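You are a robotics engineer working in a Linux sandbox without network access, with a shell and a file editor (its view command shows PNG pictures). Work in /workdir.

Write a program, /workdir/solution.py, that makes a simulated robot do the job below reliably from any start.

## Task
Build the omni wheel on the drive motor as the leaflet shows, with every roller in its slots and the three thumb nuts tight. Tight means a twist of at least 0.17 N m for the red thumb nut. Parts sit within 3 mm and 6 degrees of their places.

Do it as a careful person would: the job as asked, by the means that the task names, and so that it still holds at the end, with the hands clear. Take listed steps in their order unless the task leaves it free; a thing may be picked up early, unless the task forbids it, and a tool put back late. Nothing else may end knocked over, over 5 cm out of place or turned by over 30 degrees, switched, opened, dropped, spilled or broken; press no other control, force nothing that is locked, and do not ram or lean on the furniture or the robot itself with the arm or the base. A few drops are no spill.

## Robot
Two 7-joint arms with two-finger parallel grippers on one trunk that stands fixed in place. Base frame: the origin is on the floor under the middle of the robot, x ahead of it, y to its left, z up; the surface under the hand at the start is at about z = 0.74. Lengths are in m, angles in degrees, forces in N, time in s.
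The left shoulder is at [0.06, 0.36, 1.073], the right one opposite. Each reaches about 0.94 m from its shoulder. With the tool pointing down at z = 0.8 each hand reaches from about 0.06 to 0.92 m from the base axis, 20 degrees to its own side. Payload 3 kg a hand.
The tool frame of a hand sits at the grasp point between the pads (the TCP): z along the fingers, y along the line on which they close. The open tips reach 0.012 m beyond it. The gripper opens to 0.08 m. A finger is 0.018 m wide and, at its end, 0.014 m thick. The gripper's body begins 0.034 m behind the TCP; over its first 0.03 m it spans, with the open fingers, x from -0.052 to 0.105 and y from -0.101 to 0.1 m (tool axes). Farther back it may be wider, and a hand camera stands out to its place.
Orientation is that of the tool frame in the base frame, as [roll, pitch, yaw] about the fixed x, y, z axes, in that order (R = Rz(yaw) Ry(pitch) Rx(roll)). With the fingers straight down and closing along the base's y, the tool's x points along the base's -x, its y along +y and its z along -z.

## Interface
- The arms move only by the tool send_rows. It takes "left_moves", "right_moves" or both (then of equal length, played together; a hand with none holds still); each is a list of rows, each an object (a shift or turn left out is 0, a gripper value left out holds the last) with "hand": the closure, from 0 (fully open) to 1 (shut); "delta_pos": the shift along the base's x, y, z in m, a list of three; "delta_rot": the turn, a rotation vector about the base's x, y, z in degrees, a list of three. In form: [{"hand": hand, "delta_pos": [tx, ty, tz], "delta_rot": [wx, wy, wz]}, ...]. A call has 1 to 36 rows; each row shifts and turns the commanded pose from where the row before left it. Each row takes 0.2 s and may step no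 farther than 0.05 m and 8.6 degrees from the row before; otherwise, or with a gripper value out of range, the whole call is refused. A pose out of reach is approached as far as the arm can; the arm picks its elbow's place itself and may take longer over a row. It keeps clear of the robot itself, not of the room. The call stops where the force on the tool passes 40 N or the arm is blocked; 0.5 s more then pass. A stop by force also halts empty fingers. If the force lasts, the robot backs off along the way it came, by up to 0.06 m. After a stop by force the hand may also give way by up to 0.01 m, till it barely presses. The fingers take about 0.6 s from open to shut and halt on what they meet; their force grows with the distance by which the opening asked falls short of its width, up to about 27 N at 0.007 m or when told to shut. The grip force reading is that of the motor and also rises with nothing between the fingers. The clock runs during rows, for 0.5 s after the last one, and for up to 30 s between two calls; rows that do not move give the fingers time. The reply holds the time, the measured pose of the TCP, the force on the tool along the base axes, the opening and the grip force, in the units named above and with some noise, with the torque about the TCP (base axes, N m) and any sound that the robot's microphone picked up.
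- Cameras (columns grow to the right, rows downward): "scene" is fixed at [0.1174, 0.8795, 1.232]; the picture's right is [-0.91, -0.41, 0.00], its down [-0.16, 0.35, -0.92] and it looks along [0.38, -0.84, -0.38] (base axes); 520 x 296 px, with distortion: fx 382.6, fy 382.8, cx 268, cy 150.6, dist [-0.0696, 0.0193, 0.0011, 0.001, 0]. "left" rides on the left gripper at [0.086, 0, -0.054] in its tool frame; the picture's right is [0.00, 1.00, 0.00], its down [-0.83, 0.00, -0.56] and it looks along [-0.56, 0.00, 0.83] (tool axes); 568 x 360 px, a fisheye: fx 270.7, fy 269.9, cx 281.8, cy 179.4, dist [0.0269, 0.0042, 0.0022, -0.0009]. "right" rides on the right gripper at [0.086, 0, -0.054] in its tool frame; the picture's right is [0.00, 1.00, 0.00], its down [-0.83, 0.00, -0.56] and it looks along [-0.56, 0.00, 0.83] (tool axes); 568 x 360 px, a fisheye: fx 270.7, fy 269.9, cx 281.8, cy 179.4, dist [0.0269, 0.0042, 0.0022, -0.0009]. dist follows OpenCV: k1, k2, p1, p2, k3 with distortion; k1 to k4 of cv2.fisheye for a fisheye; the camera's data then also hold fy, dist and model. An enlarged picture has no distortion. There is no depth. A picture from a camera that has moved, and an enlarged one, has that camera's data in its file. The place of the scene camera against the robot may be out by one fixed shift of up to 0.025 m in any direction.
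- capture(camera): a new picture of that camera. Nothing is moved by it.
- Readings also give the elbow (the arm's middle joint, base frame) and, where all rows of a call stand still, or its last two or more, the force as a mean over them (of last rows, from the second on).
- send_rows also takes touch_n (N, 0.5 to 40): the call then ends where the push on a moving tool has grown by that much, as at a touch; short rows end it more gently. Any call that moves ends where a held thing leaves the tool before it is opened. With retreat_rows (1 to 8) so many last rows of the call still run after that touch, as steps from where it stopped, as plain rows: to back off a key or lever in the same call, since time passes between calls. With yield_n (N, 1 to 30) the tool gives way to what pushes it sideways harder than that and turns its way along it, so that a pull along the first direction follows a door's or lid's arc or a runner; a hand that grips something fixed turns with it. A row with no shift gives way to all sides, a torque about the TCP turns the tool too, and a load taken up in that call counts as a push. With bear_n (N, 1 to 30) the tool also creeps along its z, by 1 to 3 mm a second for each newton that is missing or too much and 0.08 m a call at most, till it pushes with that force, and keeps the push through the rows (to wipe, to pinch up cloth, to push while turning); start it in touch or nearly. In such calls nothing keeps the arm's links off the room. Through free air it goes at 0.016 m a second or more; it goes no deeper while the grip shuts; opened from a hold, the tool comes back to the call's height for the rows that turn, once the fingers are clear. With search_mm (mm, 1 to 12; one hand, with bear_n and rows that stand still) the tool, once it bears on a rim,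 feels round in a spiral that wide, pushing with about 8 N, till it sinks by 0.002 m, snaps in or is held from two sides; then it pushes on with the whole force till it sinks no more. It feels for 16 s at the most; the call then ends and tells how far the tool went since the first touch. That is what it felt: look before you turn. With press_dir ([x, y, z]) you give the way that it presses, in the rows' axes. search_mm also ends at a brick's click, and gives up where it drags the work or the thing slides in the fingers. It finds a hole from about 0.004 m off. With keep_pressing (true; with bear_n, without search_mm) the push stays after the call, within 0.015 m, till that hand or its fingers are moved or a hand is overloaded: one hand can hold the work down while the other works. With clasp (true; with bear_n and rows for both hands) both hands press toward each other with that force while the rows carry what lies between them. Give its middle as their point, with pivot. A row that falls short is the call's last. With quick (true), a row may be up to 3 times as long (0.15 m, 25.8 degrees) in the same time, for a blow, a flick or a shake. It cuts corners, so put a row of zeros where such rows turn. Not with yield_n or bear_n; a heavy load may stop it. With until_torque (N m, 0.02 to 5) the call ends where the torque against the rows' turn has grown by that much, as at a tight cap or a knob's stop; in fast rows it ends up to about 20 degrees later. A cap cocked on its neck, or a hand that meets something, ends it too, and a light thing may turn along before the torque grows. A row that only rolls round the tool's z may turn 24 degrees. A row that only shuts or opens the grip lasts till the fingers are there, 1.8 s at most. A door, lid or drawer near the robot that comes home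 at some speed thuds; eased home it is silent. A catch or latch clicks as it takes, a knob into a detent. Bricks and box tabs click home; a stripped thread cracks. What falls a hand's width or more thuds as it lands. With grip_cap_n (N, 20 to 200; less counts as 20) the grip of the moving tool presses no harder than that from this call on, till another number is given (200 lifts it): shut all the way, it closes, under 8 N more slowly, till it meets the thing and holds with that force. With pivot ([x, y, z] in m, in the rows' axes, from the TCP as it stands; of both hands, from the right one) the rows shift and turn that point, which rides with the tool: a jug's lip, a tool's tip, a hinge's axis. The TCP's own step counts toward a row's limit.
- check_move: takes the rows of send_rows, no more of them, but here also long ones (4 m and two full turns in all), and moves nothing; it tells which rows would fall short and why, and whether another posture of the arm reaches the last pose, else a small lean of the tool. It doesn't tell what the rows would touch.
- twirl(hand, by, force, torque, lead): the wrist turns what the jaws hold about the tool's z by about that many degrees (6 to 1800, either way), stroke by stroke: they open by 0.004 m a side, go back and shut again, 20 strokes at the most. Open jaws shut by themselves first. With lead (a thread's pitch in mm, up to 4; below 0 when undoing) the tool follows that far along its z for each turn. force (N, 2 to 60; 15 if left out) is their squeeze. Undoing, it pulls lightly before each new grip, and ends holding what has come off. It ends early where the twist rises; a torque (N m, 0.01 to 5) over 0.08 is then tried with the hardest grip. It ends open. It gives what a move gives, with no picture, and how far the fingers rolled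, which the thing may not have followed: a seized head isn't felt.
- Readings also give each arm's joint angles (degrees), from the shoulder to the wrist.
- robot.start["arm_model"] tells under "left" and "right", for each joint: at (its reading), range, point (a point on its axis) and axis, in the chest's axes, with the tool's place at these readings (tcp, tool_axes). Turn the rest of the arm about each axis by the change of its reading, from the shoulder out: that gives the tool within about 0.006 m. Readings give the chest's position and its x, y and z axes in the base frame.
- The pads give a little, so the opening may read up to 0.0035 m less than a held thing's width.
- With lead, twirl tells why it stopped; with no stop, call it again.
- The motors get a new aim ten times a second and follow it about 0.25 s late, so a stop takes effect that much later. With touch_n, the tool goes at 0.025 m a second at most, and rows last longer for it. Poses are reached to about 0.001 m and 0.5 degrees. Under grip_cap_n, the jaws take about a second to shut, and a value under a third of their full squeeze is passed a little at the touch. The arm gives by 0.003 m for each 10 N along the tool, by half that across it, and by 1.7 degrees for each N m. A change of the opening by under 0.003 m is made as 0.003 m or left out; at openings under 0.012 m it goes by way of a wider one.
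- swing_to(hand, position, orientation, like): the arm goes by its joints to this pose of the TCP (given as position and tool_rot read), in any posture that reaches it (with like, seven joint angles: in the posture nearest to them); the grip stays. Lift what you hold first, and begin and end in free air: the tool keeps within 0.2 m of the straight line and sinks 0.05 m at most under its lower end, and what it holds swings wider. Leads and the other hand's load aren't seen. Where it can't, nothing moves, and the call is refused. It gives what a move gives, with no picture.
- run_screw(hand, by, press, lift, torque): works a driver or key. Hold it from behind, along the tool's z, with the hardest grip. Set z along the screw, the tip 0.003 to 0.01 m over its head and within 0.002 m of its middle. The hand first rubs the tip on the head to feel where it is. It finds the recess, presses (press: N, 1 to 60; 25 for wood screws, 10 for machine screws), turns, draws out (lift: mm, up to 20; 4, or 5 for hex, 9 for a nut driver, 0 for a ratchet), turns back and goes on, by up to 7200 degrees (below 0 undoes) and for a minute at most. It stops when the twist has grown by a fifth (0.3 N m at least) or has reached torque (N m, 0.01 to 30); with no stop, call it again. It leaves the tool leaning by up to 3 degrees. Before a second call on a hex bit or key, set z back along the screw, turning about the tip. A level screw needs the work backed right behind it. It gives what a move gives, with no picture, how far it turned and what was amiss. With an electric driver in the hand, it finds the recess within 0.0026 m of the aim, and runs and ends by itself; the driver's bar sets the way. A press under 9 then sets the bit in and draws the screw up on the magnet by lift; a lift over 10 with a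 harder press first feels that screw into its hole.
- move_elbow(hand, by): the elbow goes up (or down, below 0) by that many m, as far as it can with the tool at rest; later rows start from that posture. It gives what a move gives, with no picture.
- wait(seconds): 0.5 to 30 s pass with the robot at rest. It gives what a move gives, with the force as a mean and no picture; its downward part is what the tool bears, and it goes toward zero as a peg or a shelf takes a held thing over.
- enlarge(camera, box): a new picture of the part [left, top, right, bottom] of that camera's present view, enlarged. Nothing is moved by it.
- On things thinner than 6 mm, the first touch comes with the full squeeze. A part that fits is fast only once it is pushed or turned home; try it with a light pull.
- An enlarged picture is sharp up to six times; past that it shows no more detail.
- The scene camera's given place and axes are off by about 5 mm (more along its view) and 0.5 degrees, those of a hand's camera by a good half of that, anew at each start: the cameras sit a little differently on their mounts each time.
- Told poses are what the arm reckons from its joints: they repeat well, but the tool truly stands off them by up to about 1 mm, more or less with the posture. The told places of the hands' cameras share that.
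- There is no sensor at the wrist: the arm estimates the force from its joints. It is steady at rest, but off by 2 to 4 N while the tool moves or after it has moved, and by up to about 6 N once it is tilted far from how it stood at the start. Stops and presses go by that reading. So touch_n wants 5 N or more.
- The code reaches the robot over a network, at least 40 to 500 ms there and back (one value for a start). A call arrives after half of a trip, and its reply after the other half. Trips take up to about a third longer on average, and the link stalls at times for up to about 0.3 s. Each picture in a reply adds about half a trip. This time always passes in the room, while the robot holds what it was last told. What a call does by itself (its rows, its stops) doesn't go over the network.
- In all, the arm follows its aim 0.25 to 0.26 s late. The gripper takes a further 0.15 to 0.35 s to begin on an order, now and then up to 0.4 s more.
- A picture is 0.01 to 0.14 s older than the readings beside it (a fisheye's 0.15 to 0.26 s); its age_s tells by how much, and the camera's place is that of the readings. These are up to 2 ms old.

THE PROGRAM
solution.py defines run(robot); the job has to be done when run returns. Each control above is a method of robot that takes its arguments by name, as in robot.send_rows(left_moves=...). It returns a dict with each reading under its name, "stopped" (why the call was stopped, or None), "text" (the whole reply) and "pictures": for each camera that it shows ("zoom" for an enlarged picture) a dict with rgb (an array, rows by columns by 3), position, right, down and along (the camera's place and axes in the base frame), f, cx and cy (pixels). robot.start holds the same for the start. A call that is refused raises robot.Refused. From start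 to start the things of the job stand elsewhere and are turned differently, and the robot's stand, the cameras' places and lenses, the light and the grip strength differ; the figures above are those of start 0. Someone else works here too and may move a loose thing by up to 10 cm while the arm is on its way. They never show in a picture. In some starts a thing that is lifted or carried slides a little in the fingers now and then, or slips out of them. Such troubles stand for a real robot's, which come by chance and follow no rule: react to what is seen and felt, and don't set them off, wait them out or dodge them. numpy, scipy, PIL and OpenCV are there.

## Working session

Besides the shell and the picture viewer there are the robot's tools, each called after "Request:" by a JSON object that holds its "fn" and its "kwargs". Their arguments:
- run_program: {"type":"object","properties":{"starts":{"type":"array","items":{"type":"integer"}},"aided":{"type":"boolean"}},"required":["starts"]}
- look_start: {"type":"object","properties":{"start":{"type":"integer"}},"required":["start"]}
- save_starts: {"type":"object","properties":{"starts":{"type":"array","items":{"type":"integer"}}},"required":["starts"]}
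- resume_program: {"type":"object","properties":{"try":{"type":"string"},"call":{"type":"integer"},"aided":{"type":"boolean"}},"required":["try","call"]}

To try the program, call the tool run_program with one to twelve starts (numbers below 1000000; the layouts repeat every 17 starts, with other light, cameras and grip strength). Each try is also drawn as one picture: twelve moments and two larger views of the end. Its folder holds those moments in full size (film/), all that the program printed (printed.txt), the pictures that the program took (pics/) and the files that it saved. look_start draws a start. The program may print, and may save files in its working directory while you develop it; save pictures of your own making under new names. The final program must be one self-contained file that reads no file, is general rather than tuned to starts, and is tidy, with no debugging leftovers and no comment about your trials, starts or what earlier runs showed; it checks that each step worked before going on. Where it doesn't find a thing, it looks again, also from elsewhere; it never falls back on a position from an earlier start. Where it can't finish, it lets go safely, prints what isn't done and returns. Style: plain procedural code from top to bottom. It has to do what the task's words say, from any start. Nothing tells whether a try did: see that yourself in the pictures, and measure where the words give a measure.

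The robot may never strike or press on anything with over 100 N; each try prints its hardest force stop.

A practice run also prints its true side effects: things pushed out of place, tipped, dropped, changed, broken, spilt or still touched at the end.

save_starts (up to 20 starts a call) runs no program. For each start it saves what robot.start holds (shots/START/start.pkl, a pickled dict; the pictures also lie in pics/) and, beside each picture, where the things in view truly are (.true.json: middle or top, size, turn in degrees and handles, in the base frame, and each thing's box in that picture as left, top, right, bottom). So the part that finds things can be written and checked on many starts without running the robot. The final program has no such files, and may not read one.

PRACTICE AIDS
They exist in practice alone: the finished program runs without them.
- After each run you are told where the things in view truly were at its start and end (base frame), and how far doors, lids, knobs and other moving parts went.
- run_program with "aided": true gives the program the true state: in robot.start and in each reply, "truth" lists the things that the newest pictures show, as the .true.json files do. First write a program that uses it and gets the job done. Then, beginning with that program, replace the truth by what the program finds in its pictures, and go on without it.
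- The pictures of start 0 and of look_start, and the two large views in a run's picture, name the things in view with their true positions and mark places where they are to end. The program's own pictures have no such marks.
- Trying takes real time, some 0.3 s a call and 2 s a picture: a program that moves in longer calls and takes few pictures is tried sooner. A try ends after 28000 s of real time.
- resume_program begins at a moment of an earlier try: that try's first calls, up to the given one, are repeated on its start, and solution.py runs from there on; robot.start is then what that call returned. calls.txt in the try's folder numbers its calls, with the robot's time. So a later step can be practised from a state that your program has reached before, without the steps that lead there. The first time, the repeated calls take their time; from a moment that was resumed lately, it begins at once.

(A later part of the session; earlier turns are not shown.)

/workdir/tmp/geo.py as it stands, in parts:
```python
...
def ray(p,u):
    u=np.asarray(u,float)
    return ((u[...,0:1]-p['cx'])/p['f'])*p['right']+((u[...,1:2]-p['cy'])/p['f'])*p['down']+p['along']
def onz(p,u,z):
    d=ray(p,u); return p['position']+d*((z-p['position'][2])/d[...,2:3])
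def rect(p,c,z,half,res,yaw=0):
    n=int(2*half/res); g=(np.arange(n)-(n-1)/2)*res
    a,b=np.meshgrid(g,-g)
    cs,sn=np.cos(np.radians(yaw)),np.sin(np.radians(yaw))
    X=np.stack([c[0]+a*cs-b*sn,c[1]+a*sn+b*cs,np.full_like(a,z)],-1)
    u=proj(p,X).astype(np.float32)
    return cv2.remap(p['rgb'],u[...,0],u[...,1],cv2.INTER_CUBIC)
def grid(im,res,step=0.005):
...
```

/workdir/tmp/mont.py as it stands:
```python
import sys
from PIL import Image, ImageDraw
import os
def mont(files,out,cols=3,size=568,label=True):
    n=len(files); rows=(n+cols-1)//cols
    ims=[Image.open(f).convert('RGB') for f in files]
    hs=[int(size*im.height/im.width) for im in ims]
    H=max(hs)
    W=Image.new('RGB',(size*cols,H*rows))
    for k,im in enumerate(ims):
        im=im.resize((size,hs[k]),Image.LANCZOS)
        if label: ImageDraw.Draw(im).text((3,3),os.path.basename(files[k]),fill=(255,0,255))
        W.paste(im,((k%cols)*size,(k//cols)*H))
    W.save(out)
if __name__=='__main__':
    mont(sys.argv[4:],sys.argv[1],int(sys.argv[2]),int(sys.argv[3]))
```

Request:
{"fn": "run_program", "kwargs": {"starts": [0,1], "aided": true}}

```text
start 0: the program ran to its end; ended at 53 s after 40 calls; force stops 0; side effects: none; picture: runs/007_start0/film.png
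truly, at the start (base frame, m): drive motor middle [0.417, -0.052, 0.806], turned 175.0 degrees; brass bush middle [0.368, -0.184, 0.762], turned 55.0 degrees; grey star plate middle [0.321, 0.15, 0.746], turned -38.0 degrees; orange star plate middle [0.53, 0.125, 0.754], turned -98.0 degrees; white star plate middle [0.548, 0.357, 0.744], turned -75.0 degrees; clamp ring middle [0.288, -0.197, 0.743], turned 88.0 degrees; blue roller middle [0.631, -0.28, 0.752], turned 177.0 degrees; blue roller middle [0.266, -0.249, 0.754], turned 85.0 degrees; blue roller middle [0.343, -0.297, 0.752], turned 123.0 degrees; blue roller middle [0.514, -0.537, 0.752], turned -105.0 degrees; blue roller middle [0.54, -0.309, 0.758], turned -91.0 degrees; blue roller middle [0.661, -0.402, 0.752], turned -141.0 degrees; blue roller middle [0.608, -0.1, 0.752], turned -145.0 degrees; blue roller middle [0.369, -0.465, 0.752], turned -18.0 degrees; blue roller middle [0.29, -0.036, 0.752], turned -110.0 degrees; blue roller middle [0.575, -0.528, 0.752], turned 48.0 degrees
truly, at the end (base frame, m): drive motor middle [0.417, -0.052, 0.806], turned 175.0 degrees; brass bush middle [0.368, -0.184, 0.762], turned 55.0 degrees; grey star plate middle [0.321, 0.15, 0.746], turned -38.0 degrees; orange star plate middle [0.53, 0.125, 0.754], turned -98.0 degrees; white star plate middle [0.548, 0.357, 0.744], turned -75.0 degrees; clamp ring middle [0.288, -0.197, 0.743], turned 88.0 degrees; blue roller middle [0.631, -0.28, 0.752], turned 177.0 degrees; blue roller middle [0.266, -0.249, 0.754], turned 85.0 degrees; blue roller middle [0.343, -0.297, 0.752], turned 123.0 degrees; blue roller middle [0.514, -0.537, 0.752], turned -105.0 degrees; blue roller middle [0.54, -0.309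, 0.758], turned -91.0 degrees; blue roller middle [0.661, -0.402, 0.752], turned -141.0 degrees; blue roller middle [0.608, -0.1, 0.752], turned -145.0 degrees; blue roller middle [0.369, -0.465, 0.752], turned -18.0 degrees; blue roller middle [0.29, -0.036, 0.752], turned -110.0 degrees; blue roller middle [0.575, -0.528, 0.752], turned 48.0 degrees
 -0.   0.2]
   still [-0.2  0.1 -0.1] [-0.1 -0.   0.2]
move [-1.5 -1.1 -0.6] [-0.4  0.3  0.4] [-0.1 -0.   0.2]
move [ 0.8  2.1 -0.3] [-0.   0.3  0.5] [-0.1 -0.   0.2]
move [ 2.7 -1.3  0.7] [-0.5  0.2 -0.2] [-0.1 -0.   0.2]
move [ 1.8  0.2 -1.5] [-0.1 -0.1  0.2] [-0.1 -0.   0.2]
move [-1.8 -0.9  0.4] [-0.1 -0.1 -0.3] [-0.1 -0.   0.2]
down2 [-0.   0.1 -0.4] [-0.1 -0.   0.2]
down2 [-0.1  0.1 -0.2] [-0.1 -0.   0.2]
down2 [-0.2 -0.1 -0.2] [-0.1 -0.   0.2]
down2 [-0.   0.1 -0.1] [-0.1 -0.   0.2]
down2 [-0.  -0.  -0.1] [-0.1 -0.   0.2]
down2 [-0.1  0.1 -0.1] [-0.1 -0.   0.2]
down2 [-0.  -0.  -0.2] [-0.1 -0.   0.2]
down2 [-0.1 -0.   0. ] [-0.1 -0.   0.2]
down10 touch [-0.4 -0.   0.4] [-0.1 -0.   0.2]
down10 touch [-0.1  0.1 -0.4] [-0.1 -0.   0.2]
down10 touch [ 0.2  0.3 -0.4] [-0.1 -0.   0.2]
down10 touch [-0.2  0.2 -0.1] [-0.1 -0.   0.2]
up10 [-0.2  0.3  0.1] [-0.1 -0.   0.2]
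up10 [-0.3  0.3  0. ] [-0.1 -0.   0.2]
up10 [-0.5 -0.   0.2] [-0.1 -0.   0.2]
up10 [-0.4 -0.   0.1] [-0.1 -0.   0.2]
............................................................................................................................................................................................................................................................................................................................................................................................................................................................................................................................................................................................................................................................................................................................................................................................................................................................................................................................................................................................................................................................................................................................................................................................................................................................................................................................................................................................................................................................................................................................................................

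start 1: the program ran to its end; ended at 54 s after 40 calls; force stops 0; side effects: none; picture: runs/007_start1/film.png
truly, at the start (base frame, m): drive motor middle [0.611, 0.159, 0.806], turned -90.0 degrees; brass bush middle [0.323, 0.051, 0.762], turned 29.0 degrees; grey star plate middle [0.402, 0.346, 0.746], turned -81.0 degrees; orange star plate middle [0.587, 0.356, 0.754], turned -100.0 degrees; white star plate middle [0.438, 0.573, 0.744], turned 160.0 degrees; clamp ring middle [0.346, 0.138, 0.743], turned 11.0 degrees; blue roller middle [0.46, 0.203, 0.752], turned 131.0 degrees; blue roller middle [0.392, -0.166, 0.752], turned 5.0 degrees; blue roller middle [0.407, 0.024, 0.752], turned 1.0 degrees; blue roller middle [0.349, -0.038, 0.752], turned -11.0 degrees; blue roller middle [0.55, -0.313, 0.752], turned 8.0 degrees; blue roller middle [0.53, -0.039, 0.758], turned -115.0 degrees; blue roller middle [0.486, 0.062, 0.752], turned 51.0 degrees; blue roller middle [0.647, 0.036, 0.752], turned 125.0 degrees; blue roller middle [0.47, 0.132, 0.752], turned 145.0 degrees; blue roller middle [0.351, -0.101, 0.752], turned -144.0 degrees
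truly, at the end (base frame, m): drive motor middle [0.611, 0.159, 0.806], turned -90.0 degrees; brass bush middle [0.323, 0.051, 0.762], turned 29.0 degrees; grey star plate middle [0.402, 0.346, 0.746], turned -81.0 degrees; orange star plate middle [0.587, 0.356, 0.754], turned -100.0 degrees; white star plate middle [0.438, 0.573, 0.744], turned 160.0 degrees; clamp ring middle [0.346, 0.138, 0.743], turned 11.0 degrees; blue roller middle [0.46, 0.203, 0.752], turned 131.0 degrees; blue roller middle [0.392, -0.166, 0.752], turned 5.0 degrees; blue roller middle [0.407, 0.024, 0.752], turned 1.0 degrees; blue roller middle [0.349, -0.038, 0.752], turned -11.0 degrees; blue roller middle [0.55, -0.313, 0.752], turned 8.0 degrees; blue roller middle [0.53, -0.039, 0.758], turned -115.0 degrees; blue roller middle [0.486, 0.062, 0.752], turned 51.0 degrees; blue roller middle [0.647, 0.036, 0.752], turned 125.0 degrees; blue roller middle [0.47, 0.132, 0.752], turned 145.0 degrees; blue roller middle [0.351, -0.101, 0.752], turned -144.0 degrees
2.5] [ 0.  -0.5 -0.4] [-0.   0.1  0. ]
   still [-0.1 -0.2 -0.1] [ 0.   0.1 -0.1]
move [-1.5 -1.1 -0.6] [ 0.1  0.3 -0.2] [-0.   0.1  0. ]
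move [ 0.8  2.1 -0.3] [-0.   0.1  0.1] [-0.   0.1  0. ]
move [ 2.7 -1.3  0.7] [-0.6  0.1 -0.6] [ 0.   0.1 -0.1]
move [ 1.8  0.2 -1.5] [-0.2 -0.1  0.2] [ 0.   0.1 -0.1]
move [-1.8 -0.9  0.4] [ 0.2  0.2 -0.2] [-0.   0.1  0. ]
down2 [0.4 0.4 0.2] [-0.   0.1  0. ]
down2 [0.4 0.2 0. ] [-0.   0.1  0. ]
down2 [0.5 0.2 0.1] [-0.   0.1  0. ]
down2 [0.7 0.4 0.2] [-0.   0.1  0. ]
down2 [0.5 0.1 0.3] [-0.   0.1  0. ]
down2 [ 0.8  0.4 -0.2] [-0.   0.1  0. ]
down2 [0.6 0.1 0. ] [-0.   0.1  0. ]
down2 [0.6 0.1 0. ] [-0.   0.1  0. ]
down10 touch [0.4 0.3 0. ] [-0.   0.1  0. ]
down10 touch [0.3 0.3 0.4] [-0.   0.1  0. ]
down10 touch [ 0.3 -0.  -0.2] [-0.   0.1  0. ]
down10 touch [ 0.7  0.3 -0.1] [-0.   0.1  0. ]
up10 [-0.2  0.3 -0.1] [ 0.   0.1 -0.1]
up10 [-0.2  0.1 -0.1] [-0.   0.1  0. ]
up10 [-0.4  0.1 -0.1] [-0.   0.1  0. ]
up10 [-0.1  0.1 -0.1] [-0.   0.1  0. ]
............................................................................................................................................................................................................................................................................................................................................................................................................................................................................................................................................................................................................................................................................................................................................................................................................................................................................................................................................................................................................................................................................................................................................................................................................................................................................................................................................................................................................................................................................................................................................................
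```

```bash
cd /workdir/runs/; paste <(grep -v '^\.' 007_start0/printed.txt | cut -c1-70) <(grep -v '^\.' 007_start1/printed.txt | cut -c1-70) | tail -32; python3 ../tmp/mont.py ../tmp/m1.png 4 480 007_start0/pics/*zoom.png 007_start1/pics/*zoom.png
```

```text
swing [ 0.2 -0.2  0.1] [-0.1 -0.   0.2]	swing [ 0.4 -0.1  0. ] [-0.   0.1  0. ]
move [ 0.3 -0.3  1.3] [-0.1  0.3 -0.1] [-0.1 -0.   0.2]	move [ 0.3 -0.3  1.3] [0.  0.2 0.1] [-0.   0.1  0. ]
   still [-0.2  0.3 -0.1] [-0.1 -0.   0.2]	   still [0.  0.2 0. ] [-0.   0.1  0. ]
move [ 0.2 -1.1  0.7] [ 0.   0.3 -0. ] [-0.1 -0.   0.2]	move [ 0.2 -1.1  0.7] [ 0.   0.1 -0.1] [ 0.   0.1 -0.1]
   still [-0.1  0.4 -0. ] [-0.1 -0.   0.2]	   still [-0.1  0.2 -0.2] [ 0.   0.1 -0.1]
move [ 2.6  1.9 -1.4] [0.4 0.1 0.4] [-0.1 -0.   0.2]	move [ 2.6  1.9 -1.4] [-0.3 -0.7  0.2] [ 0.   0.1 -0.1]
   still [0.3 0.1 0.3] [-0.1 -0.   0.2]	   still [-0.4 -0.7  0.2] [-0.   0.1  0. ]
move [-2.5 -1.2  0.1] [0.4 0.2 0.1] [-0.1 -0.   0.2]	move [-2.5 -1.2  0.1] [0.4 0.5 0.1] [-0.   0.1  0. ]
   still [0.5 0.1 0. ] [-0.1 -0.   0.2]	   still [0.4 0.5 0.1] [-0.   0.1  0. ]
move [-4.7 -0.4 -2.5] [-0.2  0.3 -0.2] [-0.1 -0.   0.2]	move [-4.7 -0.4 -2.5] [ 0.  -0.5 -0.4] [-0.   0.1  0. ]
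   still [-0.2  0.1 -0.1] [-0.1 -0.   0.2]	   still [-0.1 -0.2 -0.1] [ 0.   0.1 -0.1]
move [-1.5 -1.1 -0.6] [-0.4  0.3  0.4] [-0.1 -0.   0.2]	move [-1.5 -1.1 -0.6] [ 0.1  0.3 -0.2] [-0.   0.1  0. ]
move [ 0.8  2.1 -0.3] [-0.   0.3  0.5] [-0.1 -0.   0.2]	move [ 0.8  2.1 -0.3] [-0.   0.1  0.1] [-0.   0.1  0. ]
move [ 2.7 -1.3  0.7] [-0.5  0.2 -0.2] [-0.1 -0.   0.2]	move [ 2.7 -1.3  0.7] [-0.6  0.1 -0.6] [ 0.   0.1 -0.1]
move [ 1.8  0.2 -1.5] [-0.1 -0.1  0.2] [-0.1 -0.   0.2]	move [ 1.8  0.2 -1.5] [-0.2 -0.1  0.2] [ 0.   0.1 -0.1]
move [-1.8 -0.9  0.4] [-0.1 -0.1 -0.3] [-0.1 -0.   0.2]	move [-1.8 -0.9  0.4] [ 0.2  0.2 -0.2] [-0.   0.1  0. ]
down2 [-0.   0.1 -0.4] [-0.1 -0.   0.2]	down2 [0.4 0.4 0.2] [-0.   0.1  0. ]
down2 [-0.1  0.1 -0.2] [-0.1 -0.   0.2]	down2 [0.4 0.2 0. ] [-0.   0.1  0. ]
down2 [-0.2 -0.1 -0.2] [-0.1 -0.   0.2]	down2 [0.5 0.2 0.1] [-0.   0.1  0. ]
down2 [-0.   0.1 -0.1] [-0.1 -0.   0.2]	down2 [0.7 0.4 0.2] [-0.   0.1  0. ]
down2 [-0.  -0.  -0.1] [-0.1 -0.   0.2]	down2 [0.5 0.1 0.3] [-0.   0.1  0. ]
down2 [-0.1  0.1 -0.1] [-0.1 -0.   0.2]	down2 [ 0.8  0.4 -0.2] [-0.   0.1  0. ]
down2 [-0.  -0.  -0.2] [-0.1 -0.   0.2]	down2 [0.6 0.1 0. ] [-0.   0.1  0. ]
down2 [-0.1 -0.   0. ] [-0.1 -0.   0.2]	down2 [0.6 0.1 0. ] [-0.   0.1  0. ]
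down10 touch [-0.4 -0.   0.4] [-0.1 -0.   0.2]	down10 touch [0.4 0.3 0. ] [-0.   0.1  0. ]
down10 touch [-0.1  0.1 -0.4] [-0.1 -0.   0.2]	down10 touch [0.3 0.3 0.4] [-0.   0.1  0. ]
down10 touch [ 0.2  0.3 -0.4] [-0.1 -0.   0.2]	down10 touch [ 0.3 -0.  -0.2] [-0.   0.1  0. ]
down10 touch [-0.2  0.2 -0.1] [-0.1 -0.   0.2]	down10 touch [ 0.7  0.3 -0.1] [-0.   0.1  0. ]
up10 [-0.2  0.3  0.1] [-0.1 -0.   0.2]	up10 [-0.2  0.3 -0.1] [ 0.   0.1 -0.1]
up10 [-0.3  0.3  0. ] [-0.1 -0.   0.2]	up10 [-0.2  0.1 -0.1] [-0.   0.1  0. ]
up10 [-0.5 -0.   0.2] [-0.1 -0.   0.2]	up10 [-0.4  0.1 -0.1] [-0.   0.1  0. ]
up10 [-0.4 -0.   0.1] [-0.1 -0.   0.2]	up10 [-0.1  0.1 -0.1] [-0.   0.1  0. ]
```

View /workdir/tmp/m1.png

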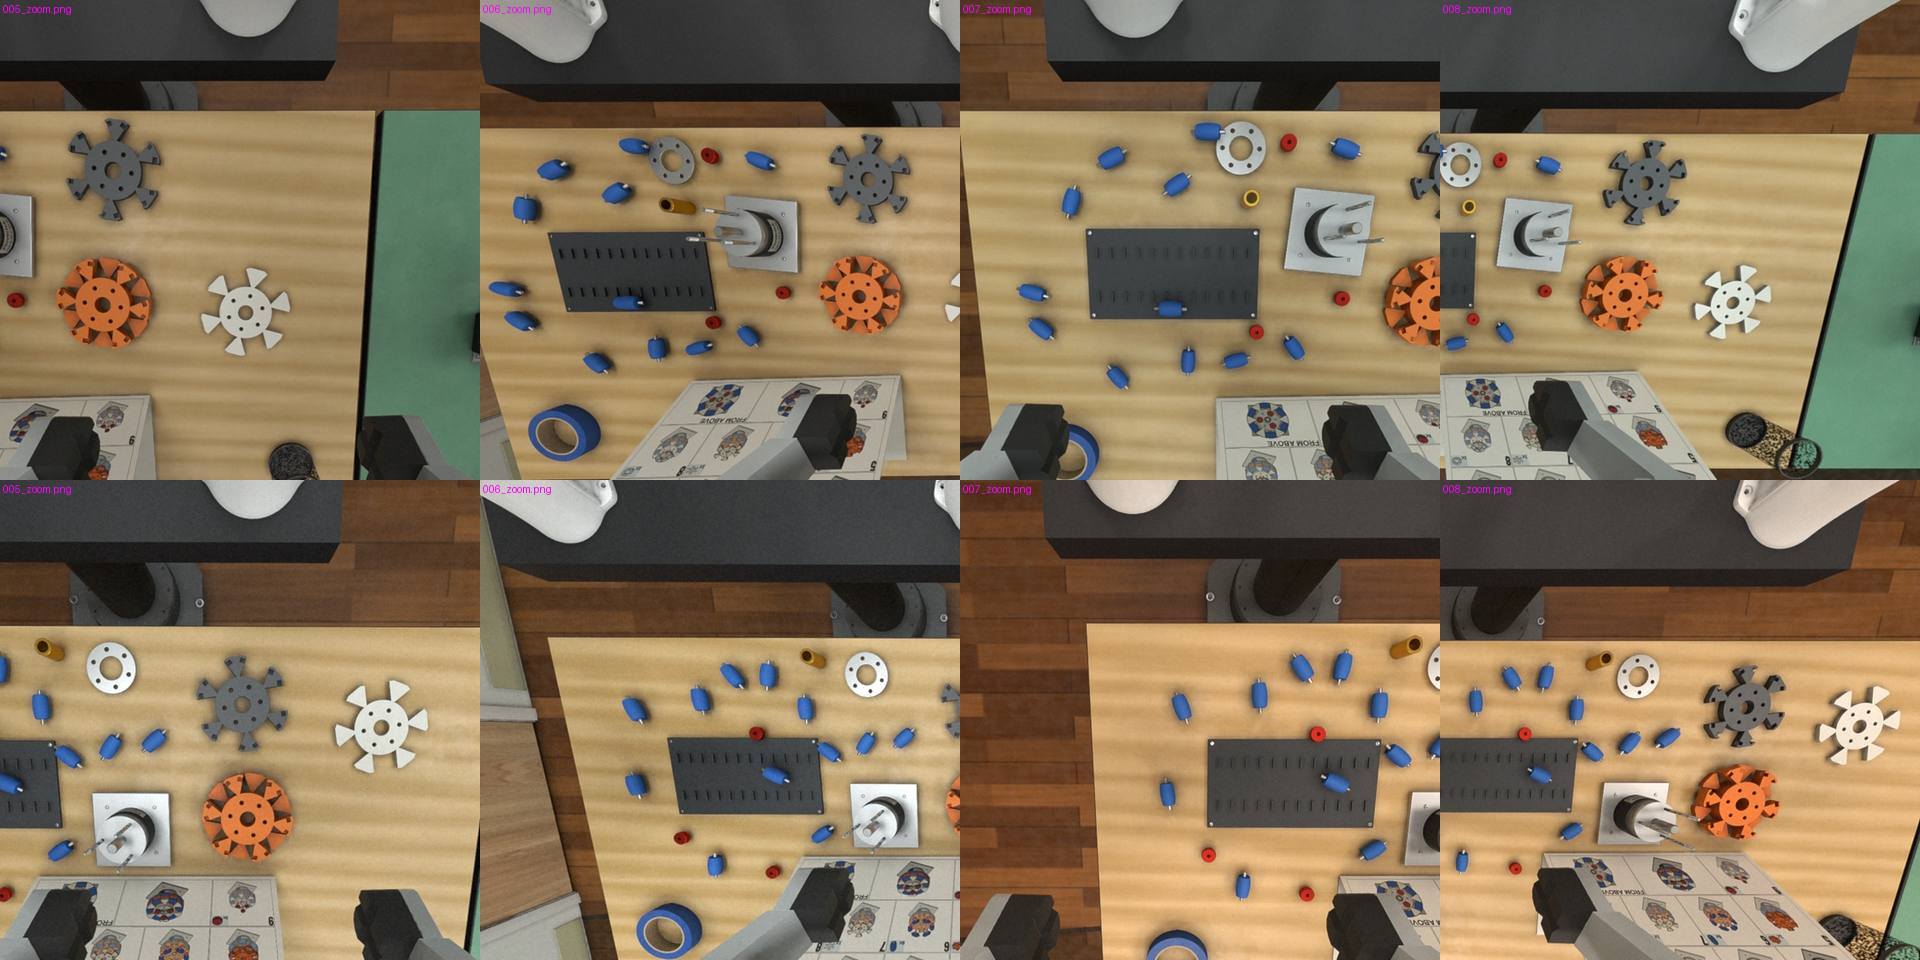

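```bash
cd /workdir && cat > tmp/a.py <<'E'
from geo import *
import json
from PIL import Image
# leaflet from start 3 zooms (rotated 180 in the montage) and start 1 survey
def P(run,i):
    d=json.load(open(f'/workdir/runs/{run}/pics/{i:03d}_zoom.json')); return {k:np.array(v) if isinstance(v,list) else v for k,v in d.items()}
r=lambda u:np.array([567-u[0],567-u[1]])
A=onz(P('003_start3',5),r((1350-1136,359)),0.742); B=onz(P('003_start3',6),r((852-568,541)),0.742)
print(A,B,np.linalg.norm(A-B))
w=(B-A)/np.linalg.norm(B-A); n=np.array([-w[1],w[0],0]); print(n)
p=P('003_start3',10); d=ray(p,r((490,733-568))); t=((B-p['position'])@w)/(d@w); C=p['position']+t*d; print(C,(C-B)@n,C[2]-0.74,np.degrees(np.arctan2((C-B)@n,C[2]-0.742)))
for s in (0,1):
    D=pickle.load(open(f'/workdir/runs/007_start{s}/data.pkl','rb'))
    ims=[]
    for p in D[0],D[2]:
        im=rect(p,(0.5,0.33 if p['hand']=='left' else -0.27),0.74,0.4,0.001,-90); ims.append(grid(im,0.001,0.05))
    cv2.imwrite(f'/workdir/tmp/m{s}.png',np.hstack(ims)[...,::-1])
E
cd tmp; python3 a.py
```

```text
[0.62187187 0.27309249 0.742     ] [ 0.61765708 -0.1520828   0.742     ] 0.4251961808217296
[ 0.99995087 -0.00991258  0.        ]
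[ 0.76820521 -0.15357519  1.00516329] 0.15055552783690948 0.26516328901246977 29.773842253766873
```

View /workdir/tmp/m1.png

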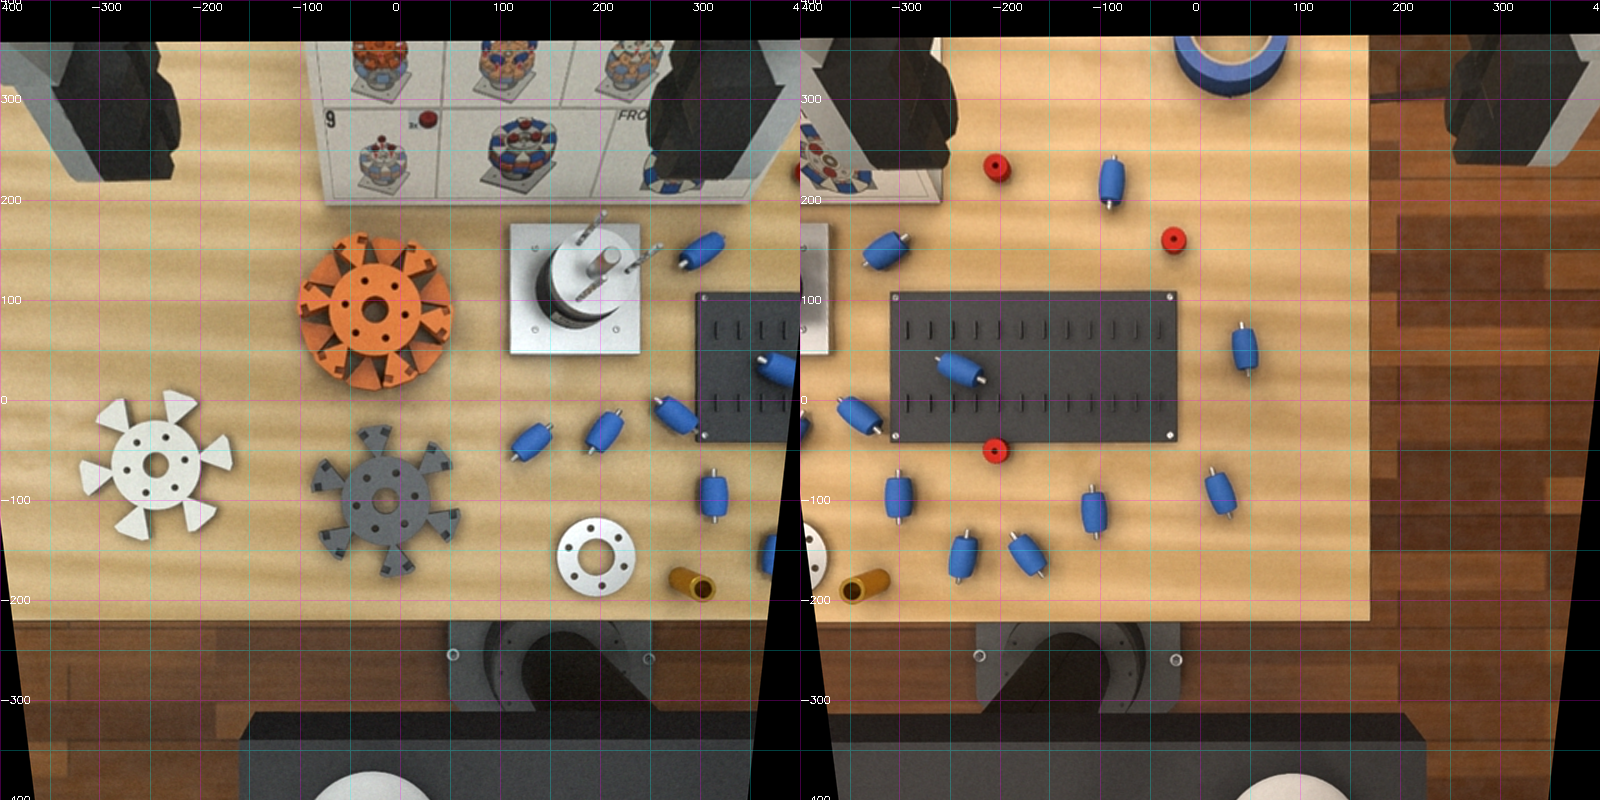

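```bash
cd /workdir && mkdir -p src && cat > src/00_head.py <<'E'
"""Builds the omni wheel on the drive motor in the order of the leaflet.

Bush, grey plate, six rollers, orange plate, six rollers, white plate, clamp ring, three thumb nuts.
Parts are found by fitting their outlines to the hand cameras' pictures. Lengths are in m, angles
in degrees unless said otherwise. A pose is a pair (position, rotation matrix) in the base frame.
"""
import cv2
import numpy as np
from scipy.optimize import least_squares
from scipy.spatial.transform import Rotation

HANDS = ("left", "right")
UP = np.array([0.0, 0.0, 1.0])
DOWN = np.diag([-1.0, 1.0, -1.0])
state = {}


class Trouble(Exception):
    """A step did not work and may be tried again."""


# ---------------------------------------------------------------- geometry

def turn(vector):
    """Rotation matrix of a rotation vector in radians."""
    return cv2.Rodrigues(np.asarray(vector, float))[0]


def rot_x(angle):
    return turn([np.radians(angle), 0, 0])


def rot_y(angle):
    return turn([0, np.radians(angle), 0])


def rot_z(angle):
    return turn([0, 0, np.radians(angle)])


def heading(vector):
    return np.degrees(np.arctan2(vector[1], vector[0]))


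def direction(angle):
    return np.array([np.cos(np.radians(angle)), np.sin(np.radians(angle)), 0.0])


def wrap(angle, period=360.0):
    return (angle + period / 2) % period - period / 2


def lean_of(axis):
    """Angle between an axis and the vertical."""
    return np.degrees(np.arccos(min(1.0, abs(axis[2]))))


def apart(a, b):
    """Horizontal distance."""
    return np.hypot(a[0] - b[0], a[1] - b[1])


def placed(pose, points):
    return np.asarray(points) @ pose[1].T + pose[0]


def compose(outer, inner):
    return placed(outer, inner[0]), outer[1] @ inner[1]


def inverse(pose):
    return -pose[1].T @ pose[0], pose[1].T


def raised(pose, height):
    return pose[0] + height * UP, pose[1]


def circle(radius, z, count, centre=(0.0, 0.0)):
    angles = np.arange(count) * 2 * np.pi / count
    return np.c_[centre[0] + radius * np.cos(angles), centre[1] + radius * np.sin(angles), np.full(count, z)]


def box(xs, ys, zs, step=1.0):
    """Points that fill a box."""
    axes = [np.linspace(a, b, 1 + max(1, int(np.ceil((b - a) / step)))) for a, b in (xs, ys, zs)]
    return np.stack(np.meshgrid(*axes), -1).reshape(-1, 3)


E
cat > src/20_vision.py <<'E'
# ---------------------------------------------------------------- fitting outlines to pictures

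def project(view, points):
    local = (np.asarray(points) - view["pose"][0]) @ view["pose"][1]
    return view["centre"] + view["f"] * local[..., :2] / np.maximum(local[..., 2:], 1e-3)


def on_plane(view, pixels, z):
    """Where the rays through these pixels meet a level plane."""
    flat = (np.asarray(pixels, float) - view["centre"]) / view["f"]
    rays = np.concatenate([flat, np.ones_like(flat[..., :1])], -1) @ view["pose"][1].T
    return view["pose"][0] + rays * (z - view["pose"][0][2]) / np.minimum(rays[..., 2:], -0.05)


def sample(image, pixels):
    pixels = np.asarray(pixels, np.float32)
    grid = pixels if pixels.ndim == 3 else pixels[None]
    values = cv2.remap(image, grid[..., 0], grid[..., 1], cv2.INTER_LINEAR, borderMode=cv2.BORDER_CONSTANT)
    return values if pixels.ndim == 3 else values[0]


def silhouette(view, cloud):
    return cv2.convexHull(np.round(np.clip(project(view, cloud), -4000, 4000)).astype(np.int32))


def unhidden(view, clouds):
    """Mask of the pixels that neither the hand nor one of these convex clouds covers."""
    mask = np.zeros(view["image"].shape[:2], np.uint8)
    mask[3:-3, 3:-3] = 1
    for cloud in list(clouds) + view["hand"]:
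        if ((cloud - view["pose"][0]) @ view["pose"][1][:, 2]).min() > 0.005:
            cv2.fillConvexPoly(mask, silhouette(view, cloud), 0)
    return cv2.erode(mask, np.ones((5, 5), np.uint8))


def find_edges(view, points, normals, tangents, reach, tint):
    """For each outline point the nearest strong edge across it: pixel, unit normal and whether one was found.

    With a tint (weights of red, green and blue) only edges count at which that tint fades outward.
    """
    pixels = project(view, points)
    along = project(view, points + 1e-4 * tangents) - pixels
    along /= np.linalg.norm(along, axis=1, keepdims=True) + 1e-12
    across = np.c_[along[:, 1], -along[:, 0]]
    across *= np.where(np.sum(across * (project(view, points + 1e-4 * normals) - pixels), 1) < 0, -1, 1)[:, None]
    steps = np.arange(-reach - 1, reach + 1.01, 0.5)
    lines = pixels[:, None] + steps[None, :, None] * across[:, None]
    profile = sum(sample(view["image"], lines + k * along[:, None]) for k in (-1.5, 0, 1.5)) / 3
    slope = profile[:, 3:] - profile[:, :-3]
    steps = (steps[3:] + steps[:-3]) / 2
    strength = np.linalg.norm(slope, axis=2) if tint is None else np.maximum(-slope @ np.array(tint), 0)
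    middle = strength[:, 1:-1]
    peaks = (middle >= strength[:, :-2]) & (middle > strength[:, 2:]) & (middle > 3.0)
    score = np.where(peaks, np.sqrt(middle) * np.exp(-0.5 * (steps[1:-1] / reach) ** 2), 0)
    best, rows = score.argmax(1) + 1, np.arange(len(points))
    a, b, c = strength[rows, best - 1], strength[rows, best], strength[rows, best + 1]
    offset = steps[best] + np.clip(0.25 * (a - c) / np.minimum(a - 2 * b + c, -1e-6), -0.25, 0.25)
    return pixels + offset[:, None] * across, across, score.max(1) > 0


def visible_outline(view, shape, pose, mask):
    points, normals, tangents = shape["outline"](placed(inverse(pose), view["pose"][0]))
    if len(points):
        seen = sample(mask, project(view, placed(pose, points))) > 0
        points, normals, tangents = points[seen], normals[seen], tangents[seen]
    return points, normals, tangents


def match_outline(view, shape, pose, mask, reach):
    """Outline points of the shape with the edges found for them, and how many were looked for."""
    points, normals, tangents = visible_outline(view, shape, pose, mask)
    if len(points) < 12:
        raise Trouble("too little of the %s is in view" % shape["name"])
    pixels, across, found = find_edges(view, placed(pose, points), normals @ pose[1].T, tangents @ pose[1].T,
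                                       reach, shape.get("tint"))
    return points[found], pixels[found], across[found], len(points)


def misfit(view, pose, match):
    points, pixels, across, _ = match
    return np.sum((project(view, placed(pose, points)) - pixels) * across, 1)


def pixels_per_metre(view, point):
    return view["f"] / max(0.02, (point - view["pose"][0]) @ view["pose"][1][:, 2])


def fit(view, shape, guess, spread, reach=0.003, hiding=()):
    """Pose of a shape from its edges, and the share of its outline that agrees with the picture.

    spread: how far the guess may be off, as (sideways, in height, in lean, in heading).
    """
    sideways, height, lean, head = spread
    scale = np.array([sideways, sideways, height, np.radians(lean), np.radians(lean), np.radians(head)])
    mask = unhidden(view, hiding)
    density = pixels_per_metre(view, guess[0])
    last = max(2.0, 0.0004 * density)

    def moved(x):
        return guess[0] + x[:3] * scale[:3], turn(x[3:] * scale[3:]) @ guess[1]

    x = np.zeros(6)
    for span in list(np.geomspace(max(last, reach * density), last, 5)) + [last]:
        match = match_outline(view, shape, moved(x), mask, np.ceil(span))
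        soft = span / 4

        def cost(x):
            error = misfit(view, moved(x), match) / soft
            return np.r_[np.sign(error) * np.sqrt(np.log1p(error ** 2)), x]

        x = least_squares(cost, x, method="lm", max_nfev=60).x
    pose = moved(x)
    return pose, np.sum(np.abs(misfit(view, pose, match)) < 0.45 * last) / match[3]


E
cat > src/10_parts.py <<'E'
# ---------------------------------------------------------------- the parts

BOLT_CIRCLE = 0.029
HUB_RADIUS = 0.044
STAR_RADIUS = 0.0745
GAP_HALF = 0.01975
ROLLER_CIRCLE = 0.0625
ROLLER_RADIUS = 0.0125
ROLLER_HALF = 0.0185
AXLE_HALF = 0.0275
POCKET_SINK = 0.0035
BASE_HALF = 0.065
BASE_TOP = 0.008
FLANGE_TOP = 0.065
SHAFT_TOP = 0.108
STUD_TOP = 0.131
NUT_HEIGHT = 0.015
BUSH_HEIGHT = 0.044


def stacked(pieces):
    return tuple(np.vstack(part) for part in zip(*pieces))


def rim(radius, z, count, centre=(0.0, 0.0), outward=1.0):
    """Outline of a level circle: points, normals and tangents."""
    normals = circle(1.0, 0.0, count)
    return circle(radius, z, count, centre), outward * normals, np.cross(UP, normals)


def line(start, end, z, count):
    """Outline of a level straight edge that has the solid on its left."""
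    start, end = np.r_[start, z], np.r_[end, z]
    tangent = (end - start) / np.linalg.norm(end - start)
    points = start + (np.arange(count)[:, None] + 0.5) / count * (end - start)
    return points, np.tile(np.cross(tangent, UP), (count, 1)), np.tile(tangent, (count, 1))


def turned(piece, angle):
    return tuple(part @ rot_z(angle).T for part in piece)


def chosen(piece, keep):
    return tuple(part[keep] for part in piece)


def facing_away(piece, eye):
    """The top edges whose side walls the eye does not see."""
    return chosen(piece, np.sum(piece[1] * (eye - piece[0]), 1) < 0)


def lathe(profile, eye, step, centre=(0.0, 0.0)):
    """Silhouette of a convex body turned about z; the profile lists (radius, z) from below."""
    profile = np.array(profile, float)
    offset = np.r_[centre, 0.0]
    eye = eye - offset
    far, bearing = max(1e-6, np.hypot(eye[0], eye[1])), np.arctan2(eye[1], eye[0])
    edges = np.diff(profile, axis=0)
    lengths = np.linalg.norm(edges, axis=1)
    faces = np.c_[edges[:, 1], -edges[:, 0]] / lengths[:, None]
    pieces = [(np.zeros((0, 3)),) * 3]
    for (r, z), edge, length, (out, up) in zip(profile, edges, lengths, faces):
        cosine = (r - up * (eye[2] - z) / out) / far if out > 1e-6 else 2.0
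        if abs(cosine) < 0.98:
            count = max(1, round(length / step))
            stations = np.array([r, z]) + (np.arange(count)[:, None] + 0.5) / count * edge
            for angle in (bearing + np.arccos(cosine), bearing - np.arccos(cosine)):
                radial = np.array([np.cos(angle), np.sin(angle), 0.0])
                pieces.append((stations[:, :1] * radial + stations[:, 1:] * UP + offset,
                               np.tile(out * radial + up * UP, (count, 1)),
                               np.tile(edge[0] * radial + edge[1] * UP, (count, 1)) / length))
    for (r, z), below, above in zip(profile[1:-1], faces[:-1], faces[1:]):
        points, radial, tangents = rim(r, z, max(12, round(2 * np.pi * r / step)))
        front = [np.sum((out * radial + up * UP) * (eye - points), 1) > 0 for out, up in (below, above)]
        normals = (below[0] + above[0]) * radial + (below[1] + above[1]) * UP
        pieces.append(chosen((points + offset, normals, tangents), front[0] != front[1]))
    return stacked(pieces)


def lathe_cloud(profile):
    return np.vstack([circle(r, z, 16) for r, z in profile if r > 0])


def bolt_holes(radius):
    return stacked([rim(radius, 0.0, 14, BOLT_CIRCLE * direction(60 * k)[:2], -1.0) for k in range(6)])


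def star_plate(name, thickness, gaps_at):
    """A star plate; its frame lies in the top face with x through a bolt hole, gaps_at is the angle of a gap."""
    holes = stacked([bolt_holes(0.0037), rim(0.013, 0.0, 30, outward=-1.0)])
    hub = rim(HUB_RADIUS, 0.0, 90)
    sector = stacked([chosen(hub, np.abs(wrap(np.arange(90) * 4.0)) < 22),
                      line((0.044, GAP_HALF), (0.057, GAP_HALF), 0.0, 6)[:1] + (np.tile([0.0, -1.0, 0.0], (6, 1)),
                                                                            np.tile([1.0, 0.0, 0.0], (6, 1))),
                      line((0.057, -GAP_HALF), (0.044, -GAP_HALF), 0.0, 6),
                      turned(line((STAR_RADIUS, -0.011), (STAR_RADIUS, 0.011), 0.0, 9), 30)])
    outer = stacked([turned(sector, gaps_at + 60 * k) for k in range(6)])
    return {"name": name, "thickness": thickness, "gaps_at": gaps_at, "radius": STAR_RADIUS,
            "edges": stacked([holes, outer]), "outline": lambda eye: stacked([holes, facing_away(outer, eye)])}


RING_HOLES = stacked([bolt_holes(0.0038), rim(0.0185, 0.0, 40, outward=-1.0)])
RING_RIM = rim(0.038, 0.0, 80)
RING = {"name": "clamp ring", "thickness": 0.007, "radius": 0.038, "edges": stacked([RING_HOLES, RING_RIM]),
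        "outline": lambda eye: stacked([RING_HOLES, facing_away(RING_RIM, eye)])}
GREY = star_plate("grey star plate", 0.012, 0)
ORANGE = star_plate("orange star plate", 0.028, 30)
WHITE = star_plate("white star plate", 0.008, 30)
E
cat > tmp/common.py <<'E'
import glob,pickle,json,sys
src=''.join(open(f).read() for f in sorted(glob.glob('/workdir/src/*.py')))
exec(compile(src,'sol','exec'))
np.set_printoptions(precision=2,suppress=True,linewidth=200)
MR=np.array([[0,1,0],[-0.8265,0,-0.563],[-0.563,0,0.8265]]).T; _U,_,_V=np.linalg.svd(MR);MR=_U@_V
def oldview(d,m=np.zeros(6)):
    A=np.array([d['right'],d['down'],d['along']]).T; U,_,V=np.linalg.svd(A); Rt=U@V@MR.T
    tool=(d['tool'][0],Rt); m=np.array(m,float)
    return dict(rgb=d['rgb'],image=cv2.GaussianBlur(d['rgb'].astype(np.float32),(0,0),0.8),f=d['f'],centre=np.array([d['cx'],d['cy']]),tool=tool,
       pose=compose(tool,(np.array([0.086,0,-0.0547])+m[:3]/1000,turn(np.radians(m[3:]))@MR)),hand=[])
def overlay(view,pts,sc=1,im=None,col=(255,0,255)):
    if im is None: im=cv2.resize(view['rgb'],None,fx=sc,fy=sc,interpolation=cv2.INTER_CUBIC)
    for q in project(view,pts): cv2.circle(im,tuple(np.round(np.clip(q+0.5,-999,2999)*sc*16-8).astype(int).tolist()),12,col,-1,cv2.LINE_AA,4)
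    return im
def save(ims,name='m1',cols=3):
    ims=list(ims)
    while len(ims)%cols: ims.append(np.zeros_like(ims[0]))
    cv2.imwrite(f'/workdir/tmp/{name}.png',np.vstack([np.hstack(ims[i:i+cols]) for i in range(0,len(ims),cols)])[...,::-1])
def truth(s): 
    return json.load(open(f'/workdir/shots/{s}/pics/000_left.true.json'))['things']
E
cat > tmp/a.py <<'E'
from common import *
M={0:[1.218,1.387,-0.303,-0.314,0.089,0.105],8:[-1.698,-0.464,7.035,-0.003,-0.103,-0.12],16:[3.046,0.223,-1.421,0.342,-0.094,-0.041]}
def motor_outline(g,eye):
    half,btop,fr,ftop,sr,stop,tr,ttop,br,bz=g
    base=stacked([turned(line((half,-0.06),(half,0.06),btop,30),90*k) for k in range(4)])
    d=eye-base[0]; keep=np.ones(len(d),bool)
    for z in np.linspace(0.01,0.065,6):
        q=base[0]+d*((z-btop)/d[:,2:]); keep&=np.hypot(q[:,0],q[:,1])>0.046
    L=[facing_away(chosen(base,keep),eye),rim(fr,ftop,60),rim(sr-0.001,stop,24),lathe([(sr,ftop+0.003),(sr,stop-0.002)],eye,0.003),
       chosen(rim(br,btop,60),rim(br,btop,60)[1]@eye>br*1.3)]
    for k in range(3):
        c=BOLT_CIRCLE*direction(120*k)[:2]
        L+=[lathe([(tr,ftop+0.003),(tr,ttop-0.002)],eye,0.003,c),rim(tr-0.0007,ttop,12,c)]
    return L
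g=[0.065,0.008,0.039,0.065,0.008,0.108,0.003,0.131,0.042,0.05]
ims=[]
for s in (0,16):
    D={d['name']:d for d in pickle.load(open(f'/workdir/runs/006_start{s}/data.pkl','rb'))}
    t=[t for t in truth(s) if t['name']=='drive motor'][0]
    pose=(np.array(t['centre'][:2]+[0.7396]),rot_z(t['yaw']))
    sh={'name':'m','outline':lambda e:stacked(motor_outline(g,e))}
    for n in ('motor_0','motor_1'):
        v=oldview(D[n],M[s]); p,q=fit(v,sh,pose,(0.003,0.0001,0.01,2)); print(s,n,p[0]*1000,heading(p[1][:,0]),q)
        if s==16: ims.append(overlay(v,placed(p,sh['outline'](placed(inverse(p),v['pose'][0]))[0]),1.7))
save(ims,cols=2)
E
cd tmp; python3 a.py
```

```text
0 motor_0 [415.79 -52.85 739.41] 174.4453998219832 0.38055555555555554
0 motor_1 [415.9  -52.76 739.52] 174.70751253796263 0.6285714285714286
16 motor_0 [520.59  -5.64 739.39] -96.74743510759897 0.49722222222222223
16 motor_1 [520.19  -5.66 739.54] -96.72582252787862 0.667621776504298
```

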